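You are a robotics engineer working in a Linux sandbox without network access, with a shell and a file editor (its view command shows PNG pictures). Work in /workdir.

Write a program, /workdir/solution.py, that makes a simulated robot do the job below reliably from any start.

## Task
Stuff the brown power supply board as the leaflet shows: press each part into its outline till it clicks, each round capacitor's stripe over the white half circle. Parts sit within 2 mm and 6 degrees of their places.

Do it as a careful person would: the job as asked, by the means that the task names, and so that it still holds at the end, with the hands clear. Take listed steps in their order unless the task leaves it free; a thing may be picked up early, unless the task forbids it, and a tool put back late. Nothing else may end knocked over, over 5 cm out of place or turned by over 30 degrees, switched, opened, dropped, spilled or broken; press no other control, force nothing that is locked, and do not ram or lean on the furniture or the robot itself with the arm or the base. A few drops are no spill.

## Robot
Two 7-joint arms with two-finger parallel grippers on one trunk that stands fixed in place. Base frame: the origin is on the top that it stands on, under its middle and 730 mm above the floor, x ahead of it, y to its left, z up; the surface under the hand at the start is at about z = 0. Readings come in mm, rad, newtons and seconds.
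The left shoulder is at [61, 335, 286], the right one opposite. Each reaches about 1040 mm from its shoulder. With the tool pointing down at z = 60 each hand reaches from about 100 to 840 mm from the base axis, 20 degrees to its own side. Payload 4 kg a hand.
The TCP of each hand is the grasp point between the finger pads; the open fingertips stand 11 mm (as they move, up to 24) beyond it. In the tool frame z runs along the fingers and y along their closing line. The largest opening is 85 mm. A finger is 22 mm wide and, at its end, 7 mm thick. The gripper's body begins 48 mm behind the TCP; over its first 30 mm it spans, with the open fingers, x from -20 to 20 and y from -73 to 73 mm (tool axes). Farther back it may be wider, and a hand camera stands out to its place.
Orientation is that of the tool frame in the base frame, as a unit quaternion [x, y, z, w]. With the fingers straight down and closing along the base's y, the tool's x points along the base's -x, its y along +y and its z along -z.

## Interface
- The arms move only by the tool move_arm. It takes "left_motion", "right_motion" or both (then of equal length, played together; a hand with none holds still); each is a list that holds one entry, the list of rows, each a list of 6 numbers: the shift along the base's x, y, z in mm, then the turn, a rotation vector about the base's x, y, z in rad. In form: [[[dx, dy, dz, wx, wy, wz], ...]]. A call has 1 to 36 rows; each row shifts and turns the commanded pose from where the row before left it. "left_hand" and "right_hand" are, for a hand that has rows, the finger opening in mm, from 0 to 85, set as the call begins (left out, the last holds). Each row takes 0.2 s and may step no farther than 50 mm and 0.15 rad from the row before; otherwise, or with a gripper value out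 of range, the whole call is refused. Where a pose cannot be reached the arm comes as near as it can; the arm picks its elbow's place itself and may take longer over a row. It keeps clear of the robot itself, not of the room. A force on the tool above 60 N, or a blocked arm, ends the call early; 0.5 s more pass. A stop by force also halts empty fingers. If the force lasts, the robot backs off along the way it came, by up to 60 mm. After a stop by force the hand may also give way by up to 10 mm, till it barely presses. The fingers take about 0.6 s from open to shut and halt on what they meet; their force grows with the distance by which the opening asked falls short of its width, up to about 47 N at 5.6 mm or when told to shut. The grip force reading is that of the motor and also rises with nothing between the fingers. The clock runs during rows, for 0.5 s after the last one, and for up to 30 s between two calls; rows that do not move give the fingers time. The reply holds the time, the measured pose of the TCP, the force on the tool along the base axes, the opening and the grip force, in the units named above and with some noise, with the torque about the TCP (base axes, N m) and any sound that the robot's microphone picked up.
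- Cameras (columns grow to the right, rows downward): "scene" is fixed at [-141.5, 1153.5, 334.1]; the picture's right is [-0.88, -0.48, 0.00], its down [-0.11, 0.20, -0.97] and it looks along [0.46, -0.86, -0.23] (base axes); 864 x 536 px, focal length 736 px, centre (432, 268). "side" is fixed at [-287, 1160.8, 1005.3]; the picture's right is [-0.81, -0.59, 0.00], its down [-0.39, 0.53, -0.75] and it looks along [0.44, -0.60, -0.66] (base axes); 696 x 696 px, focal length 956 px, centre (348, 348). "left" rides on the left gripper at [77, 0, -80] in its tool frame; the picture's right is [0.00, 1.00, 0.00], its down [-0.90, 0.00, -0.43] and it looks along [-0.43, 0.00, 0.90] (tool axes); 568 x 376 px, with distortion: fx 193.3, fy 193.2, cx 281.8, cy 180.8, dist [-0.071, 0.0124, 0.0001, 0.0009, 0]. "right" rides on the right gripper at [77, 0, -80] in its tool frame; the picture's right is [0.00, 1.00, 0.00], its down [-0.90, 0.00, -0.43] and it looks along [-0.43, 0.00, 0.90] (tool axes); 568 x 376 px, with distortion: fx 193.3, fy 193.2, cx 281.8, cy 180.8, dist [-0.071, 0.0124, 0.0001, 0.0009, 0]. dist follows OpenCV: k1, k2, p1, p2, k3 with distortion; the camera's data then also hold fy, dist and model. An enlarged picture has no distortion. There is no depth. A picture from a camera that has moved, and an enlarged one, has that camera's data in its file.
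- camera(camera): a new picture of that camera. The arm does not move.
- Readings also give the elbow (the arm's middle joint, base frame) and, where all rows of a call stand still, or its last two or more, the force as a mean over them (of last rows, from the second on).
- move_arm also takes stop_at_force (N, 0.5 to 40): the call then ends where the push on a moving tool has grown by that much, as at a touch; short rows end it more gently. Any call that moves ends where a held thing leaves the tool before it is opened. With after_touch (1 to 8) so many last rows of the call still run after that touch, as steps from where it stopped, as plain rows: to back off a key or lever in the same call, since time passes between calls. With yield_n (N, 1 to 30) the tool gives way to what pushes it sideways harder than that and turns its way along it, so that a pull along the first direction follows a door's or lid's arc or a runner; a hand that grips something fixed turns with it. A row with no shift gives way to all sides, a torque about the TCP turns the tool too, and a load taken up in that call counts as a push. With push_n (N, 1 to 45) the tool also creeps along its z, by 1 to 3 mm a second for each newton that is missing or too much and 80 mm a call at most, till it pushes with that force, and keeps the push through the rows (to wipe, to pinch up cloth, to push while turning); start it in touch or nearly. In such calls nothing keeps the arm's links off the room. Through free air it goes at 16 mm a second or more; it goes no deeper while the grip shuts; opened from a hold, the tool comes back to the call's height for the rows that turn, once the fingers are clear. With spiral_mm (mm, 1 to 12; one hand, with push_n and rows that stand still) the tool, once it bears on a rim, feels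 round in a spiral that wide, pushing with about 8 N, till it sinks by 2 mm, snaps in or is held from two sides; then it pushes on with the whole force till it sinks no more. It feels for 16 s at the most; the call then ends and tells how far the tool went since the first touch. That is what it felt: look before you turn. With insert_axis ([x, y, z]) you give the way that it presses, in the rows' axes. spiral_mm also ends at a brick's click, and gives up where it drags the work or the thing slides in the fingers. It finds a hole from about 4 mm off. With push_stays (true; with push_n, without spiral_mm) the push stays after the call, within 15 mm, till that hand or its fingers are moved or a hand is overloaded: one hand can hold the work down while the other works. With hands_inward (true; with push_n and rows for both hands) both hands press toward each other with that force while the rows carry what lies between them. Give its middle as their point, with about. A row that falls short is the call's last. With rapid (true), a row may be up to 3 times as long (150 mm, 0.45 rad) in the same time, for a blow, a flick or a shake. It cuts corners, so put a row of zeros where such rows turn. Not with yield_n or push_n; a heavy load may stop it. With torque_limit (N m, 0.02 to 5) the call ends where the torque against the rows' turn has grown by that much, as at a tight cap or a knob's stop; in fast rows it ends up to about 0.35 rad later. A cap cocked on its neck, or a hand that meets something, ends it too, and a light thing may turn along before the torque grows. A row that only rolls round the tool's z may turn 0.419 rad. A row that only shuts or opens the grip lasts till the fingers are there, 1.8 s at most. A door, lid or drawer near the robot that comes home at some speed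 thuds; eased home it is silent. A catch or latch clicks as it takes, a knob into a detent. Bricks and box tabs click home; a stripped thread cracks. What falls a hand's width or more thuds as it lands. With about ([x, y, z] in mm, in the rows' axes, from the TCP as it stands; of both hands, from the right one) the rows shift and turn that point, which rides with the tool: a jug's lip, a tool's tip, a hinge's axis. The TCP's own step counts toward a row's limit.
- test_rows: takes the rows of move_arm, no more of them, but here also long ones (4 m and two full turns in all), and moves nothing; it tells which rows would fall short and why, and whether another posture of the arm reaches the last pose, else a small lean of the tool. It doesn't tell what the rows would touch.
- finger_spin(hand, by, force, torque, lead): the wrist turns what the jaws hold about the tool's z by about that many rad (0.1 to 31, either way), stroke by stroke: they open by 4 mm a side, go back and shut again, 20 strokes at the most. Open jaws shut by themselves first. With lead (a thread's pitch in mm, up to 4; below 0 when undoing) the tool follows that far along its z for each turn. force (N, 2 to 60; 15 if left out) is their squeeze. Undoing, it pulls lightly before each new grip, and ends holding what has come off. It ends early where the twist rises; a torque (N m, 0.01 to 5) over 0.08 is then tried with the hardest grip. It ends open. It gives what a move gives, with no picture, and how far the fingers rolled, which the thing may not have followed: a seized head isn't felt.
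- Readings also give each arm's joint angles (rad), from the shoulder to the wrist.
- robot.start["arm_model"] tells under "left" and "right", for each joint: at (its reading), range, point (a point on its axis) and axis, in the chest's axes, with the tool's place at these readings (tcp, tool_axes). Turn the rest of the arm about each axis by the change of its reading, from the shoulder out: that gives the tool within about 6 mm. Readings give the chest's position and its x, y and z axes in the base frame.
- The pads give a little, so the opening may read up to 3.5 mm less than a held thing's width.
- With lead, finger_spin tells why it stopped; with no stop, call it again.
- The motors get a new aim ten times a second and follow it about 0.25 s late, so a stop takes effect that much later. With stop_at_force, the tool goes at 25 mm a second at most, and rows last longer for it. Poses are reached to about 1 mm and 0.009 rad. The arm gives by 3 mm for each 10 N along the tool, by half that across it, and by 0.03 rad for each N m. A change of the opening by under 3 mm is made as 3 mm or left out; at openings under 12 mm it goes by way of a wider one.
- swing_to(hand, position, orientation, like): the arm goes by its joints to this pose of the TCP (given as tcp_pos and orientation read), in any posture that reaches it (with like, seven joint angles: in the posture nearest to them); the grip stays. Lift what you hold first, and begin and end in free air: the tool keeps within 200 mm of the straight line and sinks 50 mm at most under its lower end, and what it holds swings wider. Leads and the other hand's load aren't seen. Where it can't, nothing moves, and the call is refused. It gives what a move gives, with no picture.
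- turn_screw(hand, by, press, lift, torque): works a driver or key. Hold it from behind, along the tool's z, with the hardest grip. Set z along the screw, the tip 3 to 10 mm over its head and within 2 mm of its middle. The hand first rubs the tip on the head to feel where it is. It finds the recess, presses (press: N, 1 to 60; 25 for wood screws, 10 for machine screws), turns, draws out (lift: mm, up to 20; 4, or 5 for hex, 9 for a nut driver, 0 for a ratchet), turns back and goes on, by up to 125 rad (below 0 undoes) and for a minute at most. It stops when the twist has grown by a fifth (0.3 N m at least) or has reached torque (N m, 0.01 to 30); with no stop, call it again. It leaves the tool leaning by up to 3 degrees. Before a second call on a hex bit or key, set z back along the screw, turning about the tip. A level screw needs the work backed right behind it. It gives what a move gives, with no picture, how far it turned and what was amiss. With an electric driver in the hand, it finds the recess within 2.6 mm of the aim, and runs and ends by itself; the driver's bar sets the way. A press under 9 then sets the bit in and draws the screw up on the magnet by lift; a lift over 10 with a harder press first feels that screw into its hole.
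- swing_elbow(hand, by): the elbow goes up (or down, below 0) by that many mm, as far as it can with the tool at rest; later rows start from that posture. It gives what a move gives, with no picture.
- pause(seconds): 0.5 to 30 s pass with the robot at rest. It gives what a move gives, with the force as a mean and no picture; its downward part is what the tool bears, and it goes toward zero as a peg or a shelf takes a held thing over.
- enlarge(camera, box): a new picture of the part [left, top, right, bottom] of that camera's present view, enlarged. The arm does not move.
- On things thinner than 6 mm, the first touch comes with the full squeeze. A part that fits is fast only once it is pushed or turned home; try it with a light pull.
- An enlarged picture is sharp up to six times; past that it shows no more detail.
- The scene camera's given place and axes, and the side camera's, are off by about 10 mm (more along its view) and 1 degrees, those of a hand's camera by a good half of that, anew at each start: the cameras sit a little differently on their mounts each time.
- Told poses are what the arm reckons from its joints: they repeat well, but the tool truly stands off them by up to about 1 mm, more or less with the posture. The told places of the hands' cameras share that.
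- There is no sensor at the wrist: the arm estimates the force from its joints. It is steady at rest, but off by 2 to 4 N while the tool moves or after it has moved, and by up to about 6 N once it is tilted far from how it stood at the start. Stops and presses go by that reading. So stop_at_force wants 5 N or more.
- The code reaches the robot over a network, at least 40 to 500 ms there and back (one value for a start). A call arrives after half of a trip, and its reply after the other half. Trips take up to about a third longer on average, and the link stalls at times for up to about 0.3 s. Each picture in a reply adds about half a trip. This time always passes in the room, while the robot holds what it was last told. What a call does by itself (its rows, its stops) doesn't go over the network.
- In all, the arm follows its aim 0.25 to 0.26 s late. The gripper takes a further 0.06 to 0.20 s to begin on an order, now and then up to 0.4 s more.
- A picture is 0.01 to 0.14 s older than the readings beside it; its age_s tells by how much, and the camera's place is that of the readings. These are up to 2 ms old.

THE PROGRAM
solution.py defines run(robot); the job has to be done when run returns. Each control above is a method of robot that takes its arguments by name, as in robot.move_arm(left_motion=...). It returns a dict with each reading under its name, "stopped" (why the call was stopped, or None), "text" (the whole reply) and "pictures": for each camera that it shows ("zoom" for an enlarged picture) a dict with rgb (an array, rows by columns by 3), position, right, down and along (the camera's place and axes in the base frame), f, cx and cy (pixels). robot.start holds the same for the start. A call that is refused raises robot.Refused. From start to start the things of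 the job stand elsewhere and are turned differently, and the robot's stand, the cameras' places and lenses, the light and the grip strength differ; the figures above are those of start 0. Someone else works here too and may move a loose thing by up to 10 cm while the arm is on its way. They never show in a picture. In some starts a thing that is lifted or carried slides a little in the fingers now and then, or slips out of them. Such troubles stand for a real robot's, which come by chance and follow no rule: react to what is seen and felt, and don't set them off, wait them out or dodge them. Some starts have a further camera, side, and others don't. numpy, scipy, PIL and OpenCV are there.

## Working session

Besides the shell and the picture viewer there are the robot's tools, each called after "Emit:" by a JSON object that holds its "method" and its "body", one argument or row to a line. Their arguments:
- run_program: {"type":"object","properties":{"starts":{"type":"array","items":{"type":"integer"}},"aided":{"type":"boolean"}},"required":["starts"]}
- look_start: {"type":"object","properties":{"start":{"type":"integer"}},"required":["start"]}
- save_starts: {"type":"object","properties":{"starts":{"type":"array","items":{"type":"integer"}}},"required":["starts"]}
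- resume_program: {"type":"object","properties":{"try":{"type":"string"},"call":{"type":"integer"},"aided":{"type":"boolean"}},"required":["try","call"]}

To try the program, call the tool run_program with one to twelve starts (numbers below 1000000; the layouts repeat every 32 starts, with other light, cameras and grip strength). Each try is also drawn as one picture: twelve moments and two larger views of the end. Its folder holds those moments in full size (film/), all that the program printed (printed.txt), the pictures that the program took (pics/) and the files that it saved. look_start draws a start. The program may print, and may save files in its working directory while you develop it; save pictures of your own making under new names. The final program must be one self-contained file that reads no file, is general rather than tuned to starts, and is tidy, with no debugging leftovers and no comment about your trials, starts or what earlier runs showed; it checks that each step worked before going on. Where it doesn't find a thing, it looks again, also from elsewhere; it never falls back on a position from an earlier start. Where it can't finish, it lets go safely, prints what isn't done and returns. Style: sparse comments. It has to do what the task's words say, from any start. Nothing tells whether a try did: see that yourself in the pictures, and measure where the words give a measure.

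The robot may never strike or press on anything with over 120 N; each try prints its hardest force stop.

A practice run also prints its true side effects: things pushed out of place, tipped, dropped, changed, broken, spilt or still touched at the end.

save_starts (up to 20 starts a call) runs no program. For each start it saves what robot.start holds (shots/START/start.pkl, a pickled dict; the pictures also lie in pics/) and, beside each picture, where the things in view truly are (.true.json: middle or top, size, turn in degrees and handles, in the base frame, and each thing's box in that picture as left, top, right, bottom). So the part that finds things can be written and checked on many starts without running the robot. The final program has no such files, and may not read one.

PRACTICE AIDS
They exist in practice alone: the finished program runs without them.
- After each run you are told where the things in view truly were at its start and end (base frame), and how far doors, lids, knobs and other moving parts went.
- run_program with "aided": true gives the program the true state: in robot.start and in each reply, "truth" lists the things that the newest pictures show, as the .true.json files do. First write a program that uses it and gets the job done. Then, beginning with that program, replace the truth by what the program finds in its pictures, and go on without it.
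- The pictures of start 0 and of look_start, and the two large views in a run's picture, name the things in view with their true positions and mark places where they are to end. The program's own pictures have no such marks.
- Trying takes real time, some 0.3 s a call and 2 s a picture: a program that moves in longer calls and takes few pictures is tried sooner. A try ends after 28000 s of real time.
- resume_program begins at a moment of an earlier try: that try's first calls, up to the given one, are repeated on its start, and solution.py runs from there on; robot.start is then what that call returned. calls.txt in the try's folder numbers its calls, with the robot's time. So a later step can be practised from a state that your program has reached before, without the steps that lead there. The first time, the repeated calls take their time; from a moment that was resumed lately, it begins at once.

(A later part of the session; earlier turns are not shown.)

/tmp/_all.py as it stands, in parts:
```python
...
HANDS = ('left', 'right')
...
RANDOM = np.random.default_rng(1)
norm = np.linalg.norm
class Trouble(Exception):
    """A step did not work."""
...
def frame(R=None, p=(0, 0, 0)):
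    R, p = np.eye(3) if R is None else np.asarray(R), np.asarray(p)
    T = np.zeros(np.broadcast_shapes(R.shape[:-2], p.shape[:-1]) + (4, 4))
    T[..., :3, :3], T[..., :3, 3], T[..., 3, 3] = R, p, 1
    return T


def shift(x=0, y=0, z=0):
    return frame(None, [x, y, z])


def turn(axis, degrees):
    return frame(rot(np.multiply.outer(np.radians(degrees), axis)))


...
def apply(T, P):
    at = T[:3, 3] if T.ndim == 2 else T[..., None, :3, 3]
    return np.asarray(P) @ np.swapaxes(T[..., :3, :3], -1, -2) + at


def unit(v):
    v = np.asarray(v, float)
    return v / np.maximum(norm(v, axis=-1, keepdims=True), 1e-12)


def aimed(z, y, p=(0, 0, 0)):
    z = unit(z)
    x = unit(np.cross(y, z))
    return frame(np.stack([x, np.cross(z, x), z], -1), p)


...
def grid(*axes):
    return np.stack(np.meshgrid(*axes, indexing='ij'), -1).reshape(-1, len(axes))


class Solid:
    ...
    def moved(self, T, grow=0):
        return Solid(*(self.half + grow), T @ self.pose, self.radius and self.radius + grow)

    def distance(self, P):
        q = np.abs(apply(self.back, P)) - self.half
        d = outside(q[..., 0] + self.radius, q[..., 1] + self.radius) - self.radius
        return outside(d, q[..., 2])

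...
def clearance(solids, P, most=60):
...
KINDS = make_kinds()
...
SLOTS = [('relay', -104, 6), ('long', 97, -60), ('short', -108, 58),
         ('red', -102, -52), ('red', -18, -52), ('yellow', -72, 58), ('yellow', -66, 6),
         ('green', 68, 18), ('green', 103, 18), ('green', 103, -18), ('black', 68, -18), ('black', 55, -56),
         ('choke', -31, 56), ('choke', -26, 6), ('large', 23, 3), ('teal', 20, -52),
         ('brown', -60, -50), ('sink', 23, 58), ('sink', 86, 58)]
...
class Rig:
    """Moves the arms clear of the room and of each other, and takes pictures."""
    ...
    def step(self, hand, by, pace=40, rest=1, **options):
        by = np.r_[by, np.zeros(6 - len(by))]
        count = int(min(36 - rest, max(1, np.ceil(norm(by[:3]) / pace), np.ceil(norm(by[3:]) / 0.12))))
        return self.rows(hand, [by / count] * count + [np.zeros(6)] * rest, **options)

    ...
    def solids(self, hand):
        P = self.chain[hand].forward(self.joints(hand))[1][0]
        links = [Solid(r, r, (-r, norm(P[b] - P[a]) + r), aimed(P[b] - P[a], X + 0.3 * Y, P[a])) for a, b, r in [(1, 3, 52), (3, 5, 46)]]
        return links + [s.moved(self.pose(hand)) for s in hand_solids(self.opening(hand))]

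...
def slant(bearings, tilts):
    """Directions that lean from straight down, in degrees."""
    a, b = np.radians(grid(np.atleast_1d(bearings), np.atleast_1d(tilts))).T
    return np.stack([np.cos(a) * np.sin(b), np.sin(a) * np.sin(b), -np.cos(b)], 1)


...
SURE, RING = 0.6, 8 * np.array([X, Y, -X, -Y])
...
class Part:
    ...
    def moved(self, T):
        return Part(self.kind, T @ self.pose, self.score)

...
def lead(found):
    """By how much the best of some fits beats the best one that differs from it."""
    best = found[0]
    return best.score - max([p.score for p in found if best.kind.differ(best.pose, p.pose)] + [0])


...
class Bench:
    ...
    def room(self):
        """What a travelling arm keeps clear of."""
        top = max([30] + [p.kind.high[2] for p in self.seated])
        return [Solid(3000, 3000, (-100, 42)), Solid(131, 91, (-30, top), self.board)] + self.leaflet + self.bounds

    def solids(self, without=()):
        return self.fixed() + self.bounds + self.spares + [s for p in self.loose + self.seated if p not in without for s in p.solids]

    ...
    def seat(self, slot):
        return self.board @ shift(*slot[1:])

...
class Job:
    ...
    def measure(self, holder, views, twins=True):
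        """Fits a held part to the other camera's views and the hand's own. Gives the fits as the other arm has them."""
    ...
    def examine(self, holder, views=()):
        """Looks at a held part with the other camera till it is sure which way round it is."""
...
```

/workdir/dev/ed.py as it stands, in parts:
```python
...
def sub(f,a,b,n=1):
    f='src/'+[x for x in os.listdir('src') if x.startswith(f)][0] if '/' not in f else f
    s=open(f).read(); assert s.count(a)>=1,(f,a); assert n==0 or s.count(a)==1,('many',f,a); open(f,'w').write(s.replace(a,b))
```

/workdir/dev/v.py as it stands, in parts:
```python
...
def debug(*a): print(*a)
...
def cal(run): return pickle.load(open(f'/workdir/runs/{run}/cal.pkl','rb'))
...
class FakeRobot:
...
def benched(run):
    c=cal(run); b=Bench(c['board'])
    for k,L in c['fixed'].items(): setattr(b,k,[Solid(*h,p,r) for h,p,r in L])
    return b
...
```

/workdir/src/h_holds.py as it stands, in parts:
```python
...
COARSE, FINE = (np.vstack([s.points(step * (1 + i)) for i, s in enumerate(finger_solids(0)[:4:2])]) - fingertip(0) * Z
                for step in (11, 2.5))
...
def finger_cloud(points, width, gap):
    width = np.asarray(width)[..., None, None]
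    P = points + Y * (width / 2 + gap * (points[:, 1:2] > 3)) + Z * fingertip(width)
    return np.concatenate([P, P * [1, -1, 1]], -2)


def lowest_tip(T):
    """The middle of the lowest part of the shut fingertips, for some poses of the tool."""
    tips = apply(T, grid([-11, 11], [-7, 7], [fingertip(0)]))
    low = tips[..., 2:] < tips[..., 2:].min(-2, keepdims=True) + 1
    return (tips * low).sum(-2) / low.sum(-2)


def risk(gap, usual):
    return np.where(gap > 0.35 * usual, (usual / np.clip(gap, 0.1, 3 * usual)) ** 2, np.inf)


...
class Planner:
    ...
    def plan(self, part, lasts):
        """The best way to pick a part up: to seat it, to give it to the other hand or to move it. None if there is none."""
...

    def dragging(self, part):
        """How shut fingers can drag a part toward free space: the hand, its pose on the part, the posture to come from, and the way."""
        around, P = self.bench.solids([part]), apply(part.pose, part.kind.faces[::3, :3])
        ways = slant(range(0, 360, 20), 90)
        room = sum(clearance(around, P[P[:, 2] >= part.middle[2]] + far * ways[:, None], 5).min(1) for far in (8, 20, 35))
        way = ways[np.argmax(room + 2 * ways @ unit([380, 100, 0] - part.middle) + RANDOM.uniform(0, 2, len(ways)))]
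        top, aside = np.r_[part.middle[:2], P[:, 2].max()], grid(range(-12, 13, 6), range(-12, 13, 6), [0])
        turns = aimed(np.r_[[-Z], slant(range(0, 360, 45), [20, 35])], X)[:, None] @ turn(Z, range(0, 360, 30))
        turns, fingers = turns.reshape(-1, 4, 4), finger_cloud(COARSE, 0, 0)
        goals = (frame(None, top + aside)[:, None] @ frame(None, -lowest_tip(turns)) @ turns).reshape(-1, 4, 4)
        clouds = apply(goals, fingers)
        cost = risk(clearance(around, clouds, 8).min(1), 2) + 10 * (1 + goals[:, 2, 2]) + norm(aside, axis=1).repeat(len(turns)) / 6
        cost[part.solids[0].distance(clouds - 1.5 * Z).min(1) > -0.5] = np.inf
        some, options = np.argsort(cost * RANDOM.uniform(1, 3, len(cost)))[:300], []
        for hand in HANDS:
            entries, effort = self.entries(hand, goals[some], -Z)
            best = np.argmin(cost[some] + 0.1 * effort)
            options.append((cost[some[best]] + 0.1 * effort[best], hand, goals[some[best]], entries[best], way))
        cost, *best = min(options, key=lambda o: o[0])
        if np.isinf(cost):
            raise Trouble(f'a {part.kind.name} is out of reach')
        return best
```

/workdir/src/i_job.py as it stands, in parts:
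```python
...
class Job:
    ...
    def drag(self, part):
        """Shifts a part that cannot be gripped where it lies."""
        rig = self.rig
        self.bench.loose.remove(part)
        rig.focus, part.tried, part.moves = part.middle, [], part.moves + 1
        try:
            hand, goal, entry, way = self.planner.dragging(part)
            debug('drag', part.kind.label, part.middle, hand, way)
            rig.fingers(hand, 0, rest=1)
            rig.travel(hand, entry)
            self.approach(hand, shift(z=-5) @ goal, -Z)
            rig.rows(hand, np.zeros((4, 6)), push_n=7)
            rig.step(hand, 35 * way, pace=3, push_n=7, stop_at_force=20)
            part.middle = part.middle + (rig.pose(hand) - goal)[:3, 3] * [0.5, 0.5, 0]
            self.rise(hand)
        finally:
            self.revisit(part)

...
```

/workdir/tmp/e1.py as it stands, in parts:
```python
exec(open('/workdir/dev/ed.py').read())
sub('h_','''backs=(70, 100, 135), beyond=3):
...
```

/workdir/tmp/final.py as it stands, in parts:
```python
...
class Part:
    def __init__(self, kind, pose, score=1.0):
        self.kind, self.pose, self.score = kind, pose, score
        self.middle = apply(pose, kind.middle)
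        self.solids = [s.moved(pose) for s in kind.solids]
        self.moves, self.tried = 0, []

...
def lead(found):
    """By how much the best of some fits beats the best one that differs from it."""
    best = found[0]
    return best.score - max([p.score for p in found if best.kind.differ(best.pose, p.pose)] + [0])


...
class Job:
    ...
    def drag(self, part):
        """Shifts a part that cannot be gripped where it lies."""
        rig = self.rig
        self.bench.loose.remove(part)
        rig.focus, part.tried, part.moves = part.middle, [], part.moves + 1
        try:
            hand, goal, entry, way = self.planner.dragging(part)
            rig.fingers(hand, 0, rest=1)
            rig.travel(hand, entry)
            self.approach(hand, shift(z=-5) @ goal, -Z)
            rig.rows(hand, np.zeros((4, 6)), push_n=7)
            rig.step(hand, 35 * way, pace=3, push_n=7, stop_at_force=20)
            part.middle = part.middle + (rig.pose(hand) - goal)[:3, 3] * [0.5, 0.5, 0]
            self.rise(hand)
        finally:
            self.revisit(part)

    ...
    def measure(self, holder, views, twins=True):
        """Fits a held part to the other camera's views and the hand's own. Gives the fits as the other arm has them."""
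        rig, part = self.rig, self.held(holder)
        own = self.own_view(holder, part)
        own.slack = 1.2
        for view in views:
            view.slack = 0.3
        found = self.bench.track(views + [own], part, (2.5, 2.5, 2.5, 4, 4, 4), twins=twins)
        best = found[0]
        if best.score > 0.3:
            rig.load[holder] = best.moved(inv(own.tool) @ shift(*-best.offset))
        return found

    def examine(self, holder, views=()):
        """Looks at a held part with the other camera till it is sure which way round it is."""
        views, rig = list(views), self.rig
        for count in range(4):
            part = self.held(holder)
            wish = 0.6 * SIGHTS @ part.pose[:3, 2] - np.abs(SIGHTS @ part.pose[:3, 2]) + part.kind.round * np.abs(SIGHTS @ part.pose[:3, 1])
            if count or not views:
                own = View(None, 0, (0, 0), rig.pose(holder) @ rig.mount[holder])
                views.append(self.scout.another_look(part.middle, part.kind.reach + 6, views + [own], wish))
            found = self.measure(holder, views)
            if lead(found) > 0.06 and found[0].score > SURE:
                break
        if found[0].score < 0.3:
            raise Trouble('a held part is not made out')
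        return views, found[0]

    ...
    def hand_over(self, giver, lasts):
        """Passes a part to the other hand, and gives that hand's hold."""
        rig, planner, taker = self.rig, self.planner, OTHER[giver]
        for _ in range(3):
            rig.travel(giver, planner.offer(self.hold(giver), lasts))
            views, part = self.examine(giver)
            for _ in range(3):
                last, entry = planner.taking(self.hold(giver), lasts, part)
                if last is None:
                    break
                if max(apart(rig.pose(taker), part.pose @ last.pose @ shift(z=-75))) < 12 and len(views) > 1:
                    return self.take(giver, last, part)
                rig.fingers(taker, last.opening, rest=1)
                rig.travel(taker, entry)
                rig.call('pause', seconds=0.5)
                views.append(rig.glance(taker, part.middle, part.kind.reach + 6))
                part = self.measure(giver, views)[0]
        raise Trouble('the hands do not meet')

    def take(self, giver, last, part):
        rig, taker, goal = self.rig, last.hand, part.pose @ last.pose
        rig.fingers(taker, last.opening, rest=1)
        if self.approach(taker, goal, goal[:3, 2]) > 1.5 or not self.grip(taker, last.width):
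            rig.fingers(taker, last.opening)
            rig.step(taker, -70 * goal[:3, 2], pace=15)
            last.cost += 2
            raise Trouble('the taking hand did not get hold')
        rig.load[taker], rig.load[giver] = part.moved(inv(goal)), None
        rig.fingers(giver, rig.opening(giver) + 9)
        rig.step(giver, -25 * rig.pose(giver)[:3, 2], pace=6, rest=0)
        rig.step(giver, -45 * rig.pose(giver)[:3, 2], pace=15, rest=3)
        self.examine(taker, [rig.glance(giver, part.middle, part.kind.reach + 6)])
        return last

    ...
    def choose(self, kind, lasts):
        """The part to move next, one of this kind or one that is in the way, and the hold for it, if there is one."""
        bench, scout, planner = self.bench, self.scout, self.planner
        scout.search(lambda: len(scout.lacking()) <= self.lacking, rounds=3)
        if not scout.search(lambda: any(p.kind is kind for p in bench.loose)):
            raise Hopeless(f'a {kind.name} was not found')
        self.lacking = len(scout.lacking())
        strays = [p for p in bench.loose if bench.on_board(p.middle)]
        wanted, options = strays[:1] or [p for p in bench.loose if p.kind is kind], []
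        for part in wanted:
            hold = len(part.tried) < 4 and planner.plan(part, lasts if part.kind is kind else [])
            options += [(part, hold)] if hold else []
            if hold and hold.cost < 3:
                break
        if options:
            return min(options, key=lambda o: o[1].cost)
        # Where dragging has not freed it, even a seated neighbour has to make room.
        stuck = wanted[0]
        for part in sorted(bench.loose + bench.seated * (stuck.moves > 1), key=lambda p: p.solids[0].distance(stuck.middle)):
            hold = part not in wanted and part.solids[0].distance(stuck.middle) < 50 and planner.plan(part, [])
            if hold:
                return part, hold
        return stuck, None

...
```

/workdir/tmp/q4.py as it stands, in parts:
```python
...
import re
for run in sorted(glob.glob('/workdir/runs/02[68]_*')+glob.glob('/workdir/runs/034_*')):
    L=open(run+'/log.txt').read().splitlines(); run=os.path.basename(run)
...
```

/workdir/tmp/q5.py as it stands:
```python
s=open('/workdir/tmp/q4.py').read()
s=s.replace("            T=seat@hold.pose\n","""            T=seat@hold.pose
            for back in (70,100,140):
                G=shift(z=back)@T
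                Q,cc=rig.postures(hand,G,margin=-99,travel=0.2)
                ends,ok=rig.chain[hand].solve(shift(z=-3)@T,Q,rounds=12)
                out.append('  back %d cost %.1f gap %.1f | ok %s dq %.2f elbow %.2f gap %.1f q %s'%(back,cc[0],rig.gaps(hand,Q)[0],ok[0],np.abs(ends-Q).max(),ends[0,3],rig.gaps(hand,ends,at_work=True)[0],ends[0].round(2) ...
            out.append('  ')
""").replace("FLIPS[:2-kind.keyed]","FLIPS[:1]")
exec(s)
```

View /workdir/tmp/a.png

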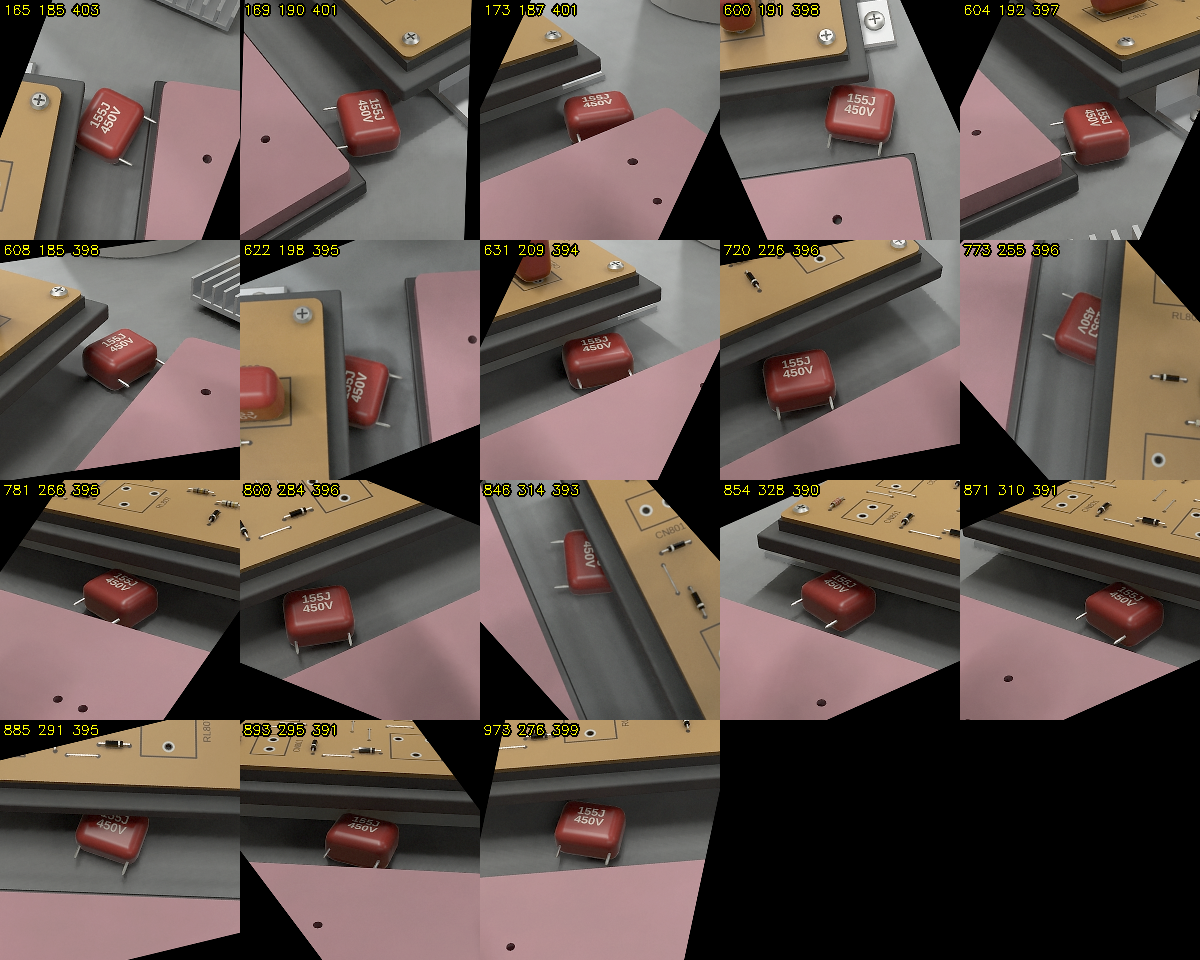

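```bash
cd /workdir && export OMP_NUM_THREADS=1 OPENBLAS_NUM_THREADS=1; sed -i "s#sorted(glob.glob('/workdir/runs/02\[68\]_\*')+glob.glob('/workdir/runs/034_\*'))#sorted(glob.glob('/workdir/runs/035_*'))#" tmp/q4.py; sed -i 's/Q,rounds=12)/Q,0.02,12)/' tmp/q5.py; python3 tmp/q5.py | grep -v "^ *$" | cut -c1-130; for s in 16 17 64 71; do grep -B5 -A1 "cannot be seated\|not made out" runs/035_start$s/log.txt | sed -E 's/ +/ /g' | cut -c1-130; echo; done; grep -B3 -A3 "no free way" runs/035_start20/log.txt | cut -c1-260
```

```text
035_start16 ('sink', 23, 58) right [321. 310.] 
     back 70 cost inf gap -114.9 | ok False dq 0.18 elbow 0.05 gap -108.8 q [ 1.06  2.18 -0.04  0.05 -3.03  2.02  2.67]
     back 100 cost inf gap -111.5 | ok False dq 0.16 elbow 0.05 gap -108.8 q [ 1.06  2.18 -0.04  0.05 -3.03  2.02  2.67]
     back 140 cost inf gap -106.9 | ok False dq 0.12 elbow 0.05 gap -108.8 q [ 1.06  2.18 -0.04  0.05 -3.03  2.02  2.67]
   cost inf gaps [12. 12.] z [-0.02 -0.    1.  ] y [1.   0.   0.02]
035_start16 ('sink', 23, 58) right [321. 310.] 
     back 70 cost inf gap -114.0 | ok False dq 0.18 elbow 0.05 gap -108.7 q [ 1.06  2.18 -0.05  0.05 -3.03  2.02  2.65]
     back 100 cost inf gap -110.8 | ok False dq 0.15 elbow 0.05 gap -108.7 q [ 1.06  2.18 -0.05  0.05 -3.03  2.02  2.65]
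     back 140 cost inf gap -107.5 | ok False dq 0.11 elbow 0.05 gap -108.7 q [ 1.06  2.18 -0.05  0.05 -3.03  2.02  2.65]
   cost inf gaps [12. 12.] z [-0.01  0.01  1.  ] y [1.   0.02 0.01]
035_start17 ('sink', 86, 58) left [321. 210.] 
     back 70 cost inf gap -108.9 | ok False dq 1.96 elbow 1.36 gap -115.6 q [-0.34  2.18 -0.73  1.36 -0.89  2.02  0.03]
     back 100 cost inf gap -117.8 | ok False dq 1.87 elbow 1.36 gap -115.6 q [-0.34  2.18 -0.73  1.36 -0.88  2.02  0.03]
     back 140 cost inf gap -109.2 | ok False dq 1.05 elbow 1.11 gap -81.3 q [-0.08  1.82 -0.97  1.11  0.22  2.02  1.07]
   cost inf gaps [12. 12.] z [-0.02  0.    1.  ] y [ 1.   -0.    0.02]
035_start64 ('yellow', -72, 58) right [321. 310.] 
     back 70 cost inf gap -117.7 | ok False dq 0.63 elbow 0.05 gap -112.1 q [1.24 2.18 0.56 0.05 2.36 1.98 2.62]
     back 100 cost inf gap -110.0 | ok False dq 0.63 elbow 0.05 gap -112.1 q [1.24 2.18 0.56 0.05 2.36 1.98 2.62]
     back 140 cost inf gap -106.0 | ok False dq 0.63 elbow 0.05 gap -112.1 q [1.24 2.18 0.56 0.05 2.36 1.98 2.62]
   cost inf gaps [12. 12.] z [ 0.   -0.29  0.96] y [1.   0.02 0.  ]
035_start71 ('sink', 23, 58) right [321. 410.] 
     back 70 cost inf gap -111.3 | ok False dq 0.78 elbow 0.05 gap -112.5 q [1.23 2.18 0.73 0.05 2.25 1.97 2.66]
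     back 100 cost inf gap -117.1 | ok False dq 0.78 elbow 0.05 gap -112.5 q [1.23 2.18 0.73 0.05 2.25 1.97 2.66]
     back 140 cost inf gap -113.9 | ok False dq 0.79 elbow 0.05 gap -112.5 q [1.23 2.18 0.73 0.05 2.25 1.97 2.66]
   cost inf gaps [12. 12.] z [-0.03 -0.28  0.96] y [ 1.   -0.01  0.03]
grip right 15.0 14.9 47.2 [-0.3 3.3 2.7]
measure right 1 score 0.63 lead 0.06 [-0.23 0.05 -0.09] 0.5 #1289
measure right 2 score 0.61 lead 0.02 [-0.25 0.36 0.45] 0.7 #1294
measure right 3 score 0.55 lead 0.01 [-0.37 0.36 0.37] 180.0 #1299
measure right 4 score 0.48 lead 0.02 [-0.25 0.11 0.11] 1.1 #1304
TROUBLE 2744 a part cannot be seated as it is held
approach right [ 0.14 0.37 -8.68] 0.18 [-0.1 -0.3 4.1] True
--
grip right 15.0 15.1 47.1 [0.7 3.6 3.3]
measure right 1 score 0.57 lead 0.01 [-0.36 -0.47 -0.08] 179.6 #1356
measure right 2 score 0.58 lead 0.05 [-0.26 -0.62 -0.36] 179.7 #1361
measure right 3 score 0.54 lead 0.00 [-0.08 0.27 0.14] 180.0 #1366
measure right 4 score 0.55 lead 0.02 [-0.09 -0.39 0.11] 0.6 #1371
TROUBLE 2881 a part cannot be seated as it is held
approach right [-0.67 -0.05 -9.32] 0.4 [-1.5 -1.7 4.4] True

noway right [-0.168, 0.637, 0.035, 2.018, -0.979, 1.304, -2.496] [2.436, 1.437, 0.276, 2.381, 1.231, 1.162, 1.217] [0.97, 0.513, 0
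stand the right arm finds no free way
noway right [-0.168, 0.637, 0.035, 2.018, -0.979, 1.304, -2.496] [1.653, 1.16, 0.075, 1.408, -2.429, -1.962, 2.536] [0.97, 0.513, 
stand the right arm finds no free way
measure left 4 score 0.56 lead 0.06 [ 0.21 1.44 -1.98] 178.6 #1541
TROUBLE 3496 a part cannot be seated as it is held
approach left [ 0.05 0.21 -8.67] 0.3 [-2.1 1.3 0. ] True

grip right 12.0 12.0 35.9 [1.9 0.4 0.9]
measure right 1 score 0.90 lead 0.05 [-0.5 0.75 0.05] 179.5 #631
measure right 2 score 0.78 lead 0.02 [-0.84 -0.59 0.64] 0.3 #636
measure right 3 score 0.76 lead 0.01 [-0.6 -0.22 0.56] 0.2 #642
measure right 4 score 0.72 lead 0.00 [-0.9 -0.3 0.71] 0.3 #649
TROUBLE 1394 a part cannot be seated as it is held
approach right [ 0.45 -0.51 -7.71] 0.3 [0. 0. 0.8] True
--
noway left [-0.15, 0.951, -0.45, 1.269, -0.497, 1.761, -0.058] [1.692, 0.78, 0.001, 1.429, 0.779, 1.763, 0.907] [0.867, 0.431, -0.
stand the left arm finds no free way
noway left [-0.15, 0.951, -0.45, 1.269, -0.497, 1.761, -0.058] [1.462, 0.765, -0.51, 1.614, 0.965, 1.889, 0.093] [0.867, 0.431, -0
stand the left arm finds no free way
measure right 4 score -0.10 lead -0.10 [ 2.06 0.48 -8.63] 177.2 #1303
TROUBLE 2866 a held part is not made out
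approach right [ -0.07 -0.54 -19.09] 0.38 [-0.4 0.6 2.3] True

measure left 2 score 0.83 lead 0.16 [-0.69 -0.26 1.19] 0.4 #1736
approach right [-0.03 -0.15 0.18] 0.39 [-1.7 0.7 -0.3] False
grip right 15.0 14.7 44.0 [-1.3 1.2 -0.7]
measure right 1 score 0.81 lead 0.02 [ 0.54 -0.29 -0.91] 1.2 #1745
measure right 2 score 0.85 lead 0.17 [1.14 0.4 0.83] 180.0 #1750
TROUBLE 3565 a part cannot be seated as it is held
approach right [-0.01 0.67 -8.32] 0.14 [-1.4 -1.4 1.8] True

grip right 25.0 24.8 45.6 [ 1.7 -0.7  1.8]
measure right 1 score 1.08 lead 0.74 [ 0.81 -0.41 -0.32] 0.8 #1058
noway left [1.656, 1.035, -0.021, 1.436, 0.953, 1.899, 0.874] [0.065, 0.819, 0.001, 1.587, -0.81, 1.624, -0.093] [0.225, 0.824, -0.005, 1.78, -0.986, 1.408, 1.555] [False, True]
TROUBLE 2600 the left arm finds no free way
noway right [0.225, 0.824, -0.005, 1.78, -0.986, 1.408, 1.555] [-0.225, 0.1, -0.0, 2.0, -0.0, 1.04, -0.0] [1.656, 1.035, -0.021, 1.436, 0.953, 1.899, 0.874] [False, True]
TROUBLE 2600 the right arm finds no free way
approach right [ 0.03  0.27 -4.47] 0.11 [ 1.1 -2.3  2.5] True
inspect revisit ['choke'] [380.    69.72   9.  ] choke score 0.95 lead 0.66 3 [380.64  69.46   9.06] [ 0.01 -1.   -0.02] 2656
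== ('choke', -31, 56) 2656 choke [471.93 370.47   9.01] left give cost 2.3 w 25.0 gap 4.5 [1. 0. 0.] down [-0.   -0.03 -1.  ]
```

```bash
cd /workdir && cat > tmp/q9.py <<'E'
import glob,re,os
n=0
for run in sorted(glob.glob('/workdir/runs/02[68]_*')+glob.glob('/workdir/runs/03[45]_*')):
    L=open(run+'/log.txt').read().splitlines(); idx=[i for i,l in enumerate(L) if l.startswith('==')]+[len(L)]
    for a,b in zip(idx,idx[1:]):
        E=L[a:b]; s=[]; flip=False; n+=1
        for l in E:
            if l.startswith('grip'): s.append('G')
            elif l.startswith('measure'):
                m=re.match(r'measure \w+ (\d) score (\S+) lead (\S+) \[.*\] (\S+) #',l); ang=float(m[4]); flip|=ang>25
                s.append('%s/%s%s'%(m[2][1:] if m[2][0]=='0' else m[2],m[3][1:],'*%d'%ang if ang>25 else ''))
            elif l.startswith('spiral'): s.append('S')
            elif l.startswith('seated'): s.append('OK')
            elif l.startswith('TROUBLE'): s.append(l.split(' ',2)[2][:22]); break
        if flip: print(os.path.basename(run).replace('_start','_'),E[0].split(') ')[1].split()[1],' '.join(s))
print(n)
E
python3 tmp/q9.py
```

```text
026_10 relay G .95/.05 .99/.08 1.01/.15 G 1.09/.01*179 .92/.07*180 the right arm was stop
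026_10 relay G .87/.00*89 .91/.02 .71/.04 .76/.07 a part cannot be seate
026_10 yellow G 1.16/.45 1.09/.26 G .76/.00*179 .77/.05*179 .80/.06 .84/.03 S OK
026_10 black G 1.16/.49 1.21/.46 G 1.10/.02*91 1.01/.13*91 S OK
026_11 relay G .97/.02*90 1.03/.18*89 1.08/.13 G .98/.02 .94/.10 S OK
026_12 relay G 1.00/.19 .97/.14 G 1.07/.03 1.05/.01*179 1.00/.00*179 1.04/.08 S OK
026_14 relay G .94/.02*89 1.09/.16*89 1.16/.12 G 1.17/.04 1.01/.14 S OK
026_8 short G .79/.04*89 .87/.02*90 .94/.16 1.00/.25 G 1.01/.47 S OK
028_32 yellow G 1.16/.34 1.00/.25 G .68/.01*179 .76/.03*179 .80/.06 .77/.06 S OK
028_32 sink G .14/.01 .24/.00 .48/.08*180 .79/.15*179 .78/.14 G .76/.05*179 .71/.03*180 .73/.07 S OK
028_34 relay G 1.12/.01 .97/.00 .97/.04 .94/.00*179 1.02/.00 G 1.08/.10*179 S OK
028_34 yellow G 1.16/.27 1.05/.21 G .76/.02*179 .76/.06*178 S OK
028_37 relay G .87/.01*89 1.08/.15*89 1.16/.12 G 1.09/.05 1.01/.13 S OK
028_37 yellow G .92/.09*179 .91/.11 .86/.09 G .73/.07 S OK
028_37 black G .94/.09*28 1.13/.22*28 G 1.01/.07 S OK
028_38 yellow G 1.15/.46 1.10/.24 G .82/.00*178 .84/.03*179 .82/.05 .85/.07 S OK
028_40 short G .85/.06*88 .89/.07*179 .96/.20 G 1.03/.36 S OK
034_38 sink G .85/.10 .82/.12 G .63/.01*179 .72/.10*179 S OK
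034_39 relay G .96/.00*179 1.05/.07*178 1.13/.09 G 1.14/.21 S OK
034_42 yellow G 1.16/.46 1.08/.25 G .73/.02*179 .78/.04*179 .82/.05 .90/.02 S OK
034_43 yellow G 1.11/.26 1.02/.21 G .76/.00*179 .76/.06*179 .73/.04 .73/.04 S OK
034_44 relay G .89/.19 .96/.13 G 1.09/.01 1.11/.01*88 1.04/.07*89 S OK
034_44 large G .89/.26 .81/.00*179 .83/.09*179 S OK
034_45 relay G 1.11/.06 1.05/.09 1.10/.09 G .82/.01*89 .82/.01*92 .82/.13 S OK
034_45 yellow G 1.09/.32 .85/.21 G .79/.01*178 .85/.11*179 S OK
034_45 black G .81/.01*177 .84/.14*179 1.02/.19 G 1.07/.09 S OK
035_16 sink G .98/.22 .83/.26 G .63/.06 .61/.02 .55/.01*180 .48/.02 a part cannot be seate
035_16 sink G .94/.13 .77/.11 G .57/.01*179 .58/.05*179 .54/.00*180 .55/.02 a part cannot be seate
035_17 sink G .67/.15 .77/.17 G .78/.26 .44/.02 .39/.01*179 .44/.08*179 .56/.06*178 a part cannot be seate
035_18 relay G 1.19/.00*88 1.12/.06*89 1.16/.04 G .79/.02 .88/.11 S OK
035_18 large G .86/.20 .84/.02*179 .85/.07*179 S OK
035_18 sink G .93/.15 .85/.10 G .62/.00*179 .69/.07*179 S OK
035_64 yellow G .81/.03 .80/.12 .94/.09 G .90/.05*179 .78/.02 .76/.01 .72/.00 a part cannot be seate
035_64 yellow G 1.11/.36 1.07/.22 G .67/.01*179 .75/.03*179 .78/.05 .75/.03 S OK
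035_64 large G .83/.04 .72/.05 .67/.14 .10/.08 -0.03/0.03*179 -0.09/0.09*176 -0.10/0.10*177 a held part is not mad
035_65 relay G .85/.20 .93/.16 G 1.02/.02*91 1.03/.02*90 .99/.06 the right arm was stop
035_65 relay G .80/.00 .87/.01*179 1.00/.10*179 1.06/.08 G 1.10/.12 S OK
035_65 sink G .81/.04 .85/.12 .79/.09 G .66/.04 .71/.08 .47/.01*177 .63/.12*177 S OK
035_67 green G 1.05/.00*90 1.01/.01*89 1.00/.15 1.17/.32 G 1.20/.32 S OK
035_69 green G .73/.04*29 .79/.02 .82/.05 .78/.02 1.03/.25*30 1.07/.26 G 1.26/.29 S OK
035_71 black G .71/.03*60 .71/.06 .72/.07 .92/.14*46 1.04/.24 G 1.11/.25 S OK
035_71 sink G .78/.17 .83/.16 G .81/.02 .85/.17*180 a part cannot be seate
1059
```

```bash
cd /workdir && export OMP_NUM_THREADS=1 OPENBLAS_NUM_THREADS=1; cp -r src tmp/src_035; cat > tmp/e2.py <<'E'
exec(open('/workdir/dev/ed.py').read())
s=open('src/h_holds.py').read()
a=s.index('    def dragging(self, part):')
s=s[:a]+'''    def escapes(self, part):
        """Shifts that take a lying part toward free space, each in its own direction, and their costs."""
        around, P = self.bench.solids([part]), apply(part.pose, part.kind.faces[::3, :3])
        shifts = slant(range(0, 360, 10), 90)[:, None] * np.arange(10, 100, 10)[:, None]
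        P = P[P[:, 2] >= part.middle[2]]
        scrape = (np.minimum(clearance(around, P, 3), 1.0) - clearance(around, P + shifts[:, :, None], 3)).max(2)
        halo = part.middle + (part.kind.reach + 8) * slant(range(0, 360, 20), [90, 120, 150])
        cramped = 1 - np.clip(clearance(around, halo + shifts[:, :, None], 4), 0, 4).mean(2) / 4
        cost = 25 * cramped + np.maximum(scrape - 1, 0).cumsum(1) + np.abs(norm(shifts, axis=2) - 30) / 30
        cost = cost - unit(shifts) @ unit(self.bench.clearing - part.middle) + RANDOM.uniform(0, part.moves, (len(shifts), 1))
        return shifts[np.arange(len(shifts)), cost.argmin(1)], cost.min(1)

    def dragging(self, part):
        """How shut fingers can drag a part toward free space: the hand, its pose on the part, the posture to come from, and the shift."""
        around, (shifts, costs) = self.bench.solids([part]), self.escapes(part)
        top, aside = np.r_[part.middle[:2], apply(part.pose, part.kind.hull)[:, 2].max()], grid(range(-12, 13, 6), range(-12, 13, 6), [0])
        turns = aimed(np.r_[[-Z], slant(range(0, 360, 45), [20, 35])], X)[:, None] @ turn(Z, range(0, 360, 30))
        turns, fingers = turns.reshape(-1, 4, 4), finger_cloud(COARSE, 0, 0)
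        goals = (frame(None, top + aside)[:, None] @ frame(None, -lowest_tip(turns)) @ turns).reshape(-1, 4, 4)
        clouds = apply(goals, fingers)
        cost = risk(clearance(around, clouds, 8).min(1), 2) + 10 * (1 + goals[:, 2, 2]) + norm(aside, axis=1).repeat(len(turns)) / 6
        cost[part.solids[0].distance(clouds - 1.5 * Z).min(1) > -0.5] = np.inf
        some, ways = np.argsort(cost * RANDOM.uniform(1, 3, len(cost)))[:300], np.argsort(costs)[:8]
        gaps = [np.min([clearance(around, clouds[some] + share * by, 3).min(1) for share in np.linspace(0.1, 1, 7)], 0) for by in shifts[ways]]
        cost, options = cost[some] + costs[ways, None] + 2 * (3 - np.array(gaps)), []
        for hand in HANDS:
            entries, effort = self.entries(hand, goals[some], -Z)
            way, best = np.unravel_index(np.argmin(cost + 0.1 * effort), cost.shape)
            options.append((cost[way, best] + 0.1 * effort[best], hand, goals[some[best]], entries[best], shifts[ways[way]]))
        cost, *best = min(options, key=lambda o: o[0])
        if np.isinf(cost):
            raise Trouble(f'a {part.kind.name} is out of reach')
        return best
'''
open('src/h_holds.py','w').write(s)
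sub('i_','hand, goal, entry, way = self.planner.dragging(part)','hand, goal, entry, by = self.planner.dragging(part)')
sub('i_',"debug('drag', part.kind.label, part.middle, hand, way)","debug('drag', part.kind.label, part.middle, hand, by)")
sub('i_','rig.step(hand, 35 * way, pace=3,','rig.step(hand, by, pace=3,')
sub('i_','[0.5, 0.5, 0]','[0.8, 0.8, 0]')
sub('i_','''        # Where dragging has not freed it, even a seated neighbour has to make room.
        stuck = wanted[0]
        for part in sorted(bench.loose + bench.seated * (stuck.moves > 1), key=lambda p: p.solids[0].distance(stuck.middle)):''','''        # Where dragging has not freed a part on the board, even a seated neighbour has to make room.
        stuck = wanted[0]
        others = bench.loose + bench.seated * (stuck in strays and stuck.moves > 1)
        for part in sorted(others, key=lambda p: p.solids[0].distance(stuck.middle)):''')
sub('i_','''        """Fits a held part to the other camera's views and the hand's own. Gives the fits as the other arm has them."""''','''        """Fits a held part to the other camera's views and the hand's own. Gives it as the other arm has it."""''')
sub('i_','''        best = found[0]
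        debug('measure',''','''        best = found[0]
        best.sure = best.score > SURE and lead(found) > 0.06
        debug('measure',''')
sub('i_','''shift(*-best.offset))
        return found
''','''shift(*-best.offset))
        return best
''')
sub('i_','def examine(self, holder, views=()):','def examine(self, holder, views=(), twins=True):')
sub('i_','''            found = self.measure(holder, views)
            if lead(found) > 0.06 and found[0].score > SURE:
                break
        if found[0].score < 0.3:
            raise Trouble('a held part is not made out')
        return views, found[0]''','''            seen = self.measure(holder, views, twins)
            if seen.sure:
                break
        if seen.score < 0.3:
            raise Trouble('a held part is not made out')
        return views, seen''')
sub('i_','part = self.measure(giver, views)[0]','part = self.measure(giver, views)')
sub('i_','part.kind.reach + 6)])\n        return last','part.kind.reach + 6)], twins=part.kind.round or not part.sure)\n        return last')
sub('f_','self.moves, self.tried = 0, []','self.moves, self.tried, self.sure = 0, [], False')
E
python3 tmp/e2.py; grep -n "measure(" src/*.py dev/mock.py | cut -c1-150
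cat > tmp/q10.py <<'E'
exec(open('/workdir/dev/v.py').read())
run='035_start21'; b=benched(run); c=cal(run)
loose=[Part(KINDS[k],T,s) for k,T,s in c['loose']]
red=min([p for p in loose if p.kind.label=='red'],key=lambda p:norm(p.middle-[188,400,6]))
b.loose=[p for p in loose if p is not red and p.kind.label not in('relay','long','short')]
b.seated=[Part(KINDS[s[0]],b.seat(s)) for s in SLOTS[:4]]
rig=Rig(FakeRobot(0)); rig.room=b.room(); pl=Planner(rig,b)
F=[f for f in [red.pose]]
for x,y,a in [(188,400,0),(184,397,12),(210,394,12),(243,396,12),(268,394.5,12),(300,395.6,15),(329,390,20)]:
  for moves in (1,3):
    p=Part(red.kind,shift(x,y)@turn(Z,a)@shift(*-red.middle*[1,1,0])@red.pose); p.moves=moves
    t=time.time()
    try:
        hand,goal,entry,by=pl.dragging(p)
        cl=apply(goal,finger_cloud(COARSE,0,0)); q=p.moved(shift(*by)); b.loose.append(q); h=pl.plan(q,[]) if moves==1 else None; b.loose.remove(q)
        print((x,y),moves,hand,by,'finger gap %.1f'%min(clearance(b.solids(),cl+s*by).min() for s in np.linspace(0,1,20)),'tool',goal[:3,2],'then',h and round(float(h.cost),1),'%.1fs'%(time.time()-t))
    except Trouble as e: print((x,y),e)
E
python3 tmp/q10.py
```

```text
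src/i_job.py:176:    def measure(self, holder, views, twins=True):
src/i_job.py:202:            seen = self.measure(holder, views, twins)
src/i_job.py:232:                part = self.measure(giver, views)
(188, 400) 1 right [-29.54  -5.21  -0.  ] finger gap 3.1 tool [ 0.    0.34 -0.94] then 7.7 3.0s
(188, 400) 3 right [-29.54  -5.21  -0.  ] finger gap 3.1 tool [ 0.    0.34 -0.94] then None 2.4s
(184, 397) 1 right [-32.14 -38.3   -0.  ] finger gap 2.3 tool [-0.24  0.24 -0.94] then 7.5 3.0s
(184, 397) 3 right [-29.54  -5.21  -0.  ] finger gap 2.6 tool [-0.24  0.24 -0.94] then None 2.6s
(210, 394) 1 right [-50.   0.  -0.] finger gap 5.7 tool [ 0.    0.34 -0.94] then 14.2 5.5s
(210, 394) 3 right [-50.   0.  -0.] finger gap 5.7 tool [ 0.    0.34 -0.94] then None 2.4s
(243, 396) 1 right [-90.   0.  -0.] finger gap 5.0 tool [ 0.    0.34 -0.94] then 9.2 3.4s
(243, 396) 3 right [-90.   0.  -0.] finger gap 5.0 tool [ 0.    0.34 -0.94] then None 2.6s
(268, 394.5) 1 right [39.39  6.95 -0.  ] finger gap 3.5 tool [ 0.    0.34 -0.94] then 14.6 5.0s
(268, 394.5) 3 right [39.39  6.95 -0.  ] finger gap 3.5 tool [ 0.    0.34 -0.94] then None 2.5s
(300, 395.6) 1 right [70.  0. -0.] finger gap 5.7 tool [ 0.    0.34 -0.94] then 18.9 5.8s
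(300, 395.6) 3 right [-18.79   6.84  -0.  ] finger gap 3.5 tool [ 0.    0.34 -0.94] then None 2.7s
(329, 390) 1 left [49.24  8.68 -0.  ] finger gap 2.1 tool [-0.24  0.24 -0.94] then 15.6 5.1s
(329, 390) 3 right [28.19 10.26 -0.  ] finger gap 1.8 tool [ 0.    0.34 -0.94] then None 2.9s
```

```bash
cd /workdir && ls && cat build.sh && wc -l src/* && diff -r tmp/src_035 src
```

```text
build.sh
dev
pics
runs
shots
solution.py
src
start0
tmp
#!/bin/sh
cd /workdir; cat src/[a-z]_*.py dev/hooks.py $1 > solution.py; python3 -c "import ast;ast.parse(open('solution.py').read())"
   212 src/a_geometry.py
    25 src/b_view.py
   232 src/c_parts.py
   199 src/c_zfit.py
   269 src/d_rig.py
   131 src/e_board.py
   228 src/f_bench.py
   153 src/g_scout.py
   310 src/h_holds.py
   409 src/i_job.py
    16 src/j_run.py
  2184 total
diff -r tmp/src_035/f_bench.py src/f_bench.py
22c22
<         self.moves, self.tried = 0, []
---
>         self.moves, self.tried, self.sure = 0, [], False
diff -r tmp/src_035/h_holds.py src/h_holds.py
278,279c278,279
<     def dragging(self, part):
<         """How shut fingers can drag a part toward free space: the hand, its pose on the part, the posture to come from, and the way."""
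---
>     def escapes(self, part):
>         """Shifts that take a lying part toward free space, each in its own direction, and their costs."""
281,284c281,293
<         ways = slant(range(0, 360, 20), 90)
<         room = sum(clearance(around, P[P[:, 2] >= part.middle[2]] + far * ways[:, None], 5).min(1) for far in (8, 20, 35))
<         way = ways[np.argmax(room + 2 * ways @ unit([380, 100, 0] - part.middle) + RANDOM.uniform(0, 2, len(ways)))]
<         top, aside = np.r_[part.middle[:2], P[:, 2].max()], grid(range(-12, 13, 6), range(-12, 13, 6), [0])
---
>         shifts = slant(range(0, 360, 10), 90)[:, None] * np.arange(10, 100, 10)[:, None]
>         P = P[P[:, 2] >= part.middle[2]]
>         scrape = (np.minimum(clearance(around, P, 3), 1.0) - clearance(around, P + shifts[:, :, None], 3)).max(2)
>         halo = part.middle + (part.kind.reach + 8) * slant(range(0, 360, 20), [90, 120, 150])
>         cramped = 1 - np.clip(clearance(around, halo + shifts[:, :, None], 4), 0, 4).mean(2) / 4
>         cost = 25 * cramped + np.maximum(scrape - 1, 0).cumsum(1) + np.abs(norm(shifts, axis=2) - 30) / 30
>         cost = cost - unit(shifts) @ unit(self.bench.clearing - part.middle) + RANDOM.uniform(0, part.moves, (len(shifts), 1))
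>         return shifts[np.arange(len(shifts)), cost.argmin(1)], cost.min(1)
> 
>     def dragging(self, part):
>         """How shut fingers can drag a part toward free space: the hand, its pose on the part, the posture to come from, and the shift."""
>         around, (shifts, costs) = self.bench.solids([part]), self.escapes(part)
>         top, aside = np.r_[part.middle[:2], apply(part.pose, part.kind.hull)[:, 2].max()], grid(range(-12, 13, 6), range(-12, 13, 6), [0])
291c300,302
<         some, options = np.argsort(cost * RANDOM.uniform(1, 3, len(cost)))[:300], []
---
>         some, ways = np.argsort(cost * RANDOM.uniform(1, 3, len(cost)))[:300], np.argsort(costs)[:8]
>         gaps = [np.min([clearance(around, clouds[some] + share * by, 3).min(1) for share in np.linspace(0.1, 1, 7)], 0) for by in shifts[ways]]
>         cost, options = cost[some] + costs[ways, None] + 2 * (3 - np.array(gaps)), []
294,295c305,306
<             best = np.argmin(cost[some] + 0.1 * effort)
<             options.append((cost[some[best]] + 0.1 * effort[best], hand, goals[some[best]], entries[best], way))
---
>             way, best = np.unravel_index(np.argmin(cost + 0.1 * effort), cost.shape)
>             options.append((cost[way, best] + 0.1 * effort[best], hand, goals[some[best]], entries[best], shifts[ways[way]]))
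diff -r tmp/src_035/i_job.py src/i_job.py
151,152c151,152
<             hand, goal, entry, way = self.planner.dragging(part)
<             debug('drag', part.kind.label, part.middle, hand, way)
---
>             hand, goal, entry, by = self.planner.dragging(part)
>             debug('drag', part.kind.label, part.middle, hand, by)
157,158c157,158
<             rig.step(hand, 35 * way, pace=3, push_n=7, stop_at_force=20)
<             part.middle = part.middle + (rig.pose(hand) - goal)[:3, 3] * [0.5, 0.5, 0]
---
>             rig.step(hand, by, pace=3, push_n=7, stop_at_force=20)
>             part.middle = part.middle + (rig.pose(hand) - goal)[:3, 3] * [0.8, 0.8, 0]
177c177
<         """Fits a held part to the other camera's views and the hand's own. Gives the fits as the other arm has them."""
---
>         """Fits a held part to the other camera's views and the hand's own. Gives it as the other arm has it."""
184a185
>         best.sure = best.score > SURE and lead(found) > 0.06
189c190
<         return found
---
>         return best
191c192
<     def examine(self, holder, views=()):
---
>     def examine(self, holder, views=(), twins=True):
201,202c202,203
<             found = self.measure(holder, views)
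<             if lead(found) > 0.06 and found[0].score > SURE:
---
>             seen = self.measure(holder, views, twins)
>             if seen.sure:
204c205
<         if found[0].score < 0.3:
---
>         if seen.score < 0.3:
206c207
<         return views, found[0]
---
>         return views, seen
231c232
<                 part = self.measure(giver, views)[0]
---
>                 part = self.measure(giver, views)
247c248
<         self.examine(taker, [rig.glance(giver, part.middle, part.kind.reach + 6)])
---
>         self.examine(taker, [rig.glance(giver, part.middle, part.kind.reach + 6)], twins=part.kind.round or not part.sure)
349c350
<         # Where dragging has not freed it, even a seated neighbour has to make room.
---
>         # Where dragging has not freed a part on the board, even a seated neighbour has to make room.
351c352,353
<         for part in sorted(bench.loose + bench.seated * (stuck.moves > 1), key=lambda p: p.solids[0].distance(stuck.middle)):
---
>         others = bench.loose + bench.seated * (stuck in strays and stuck.moves > 1)
>         for part in sorted(others, key=lambda p: p.solids[0].distance(stuck.middle)):
```

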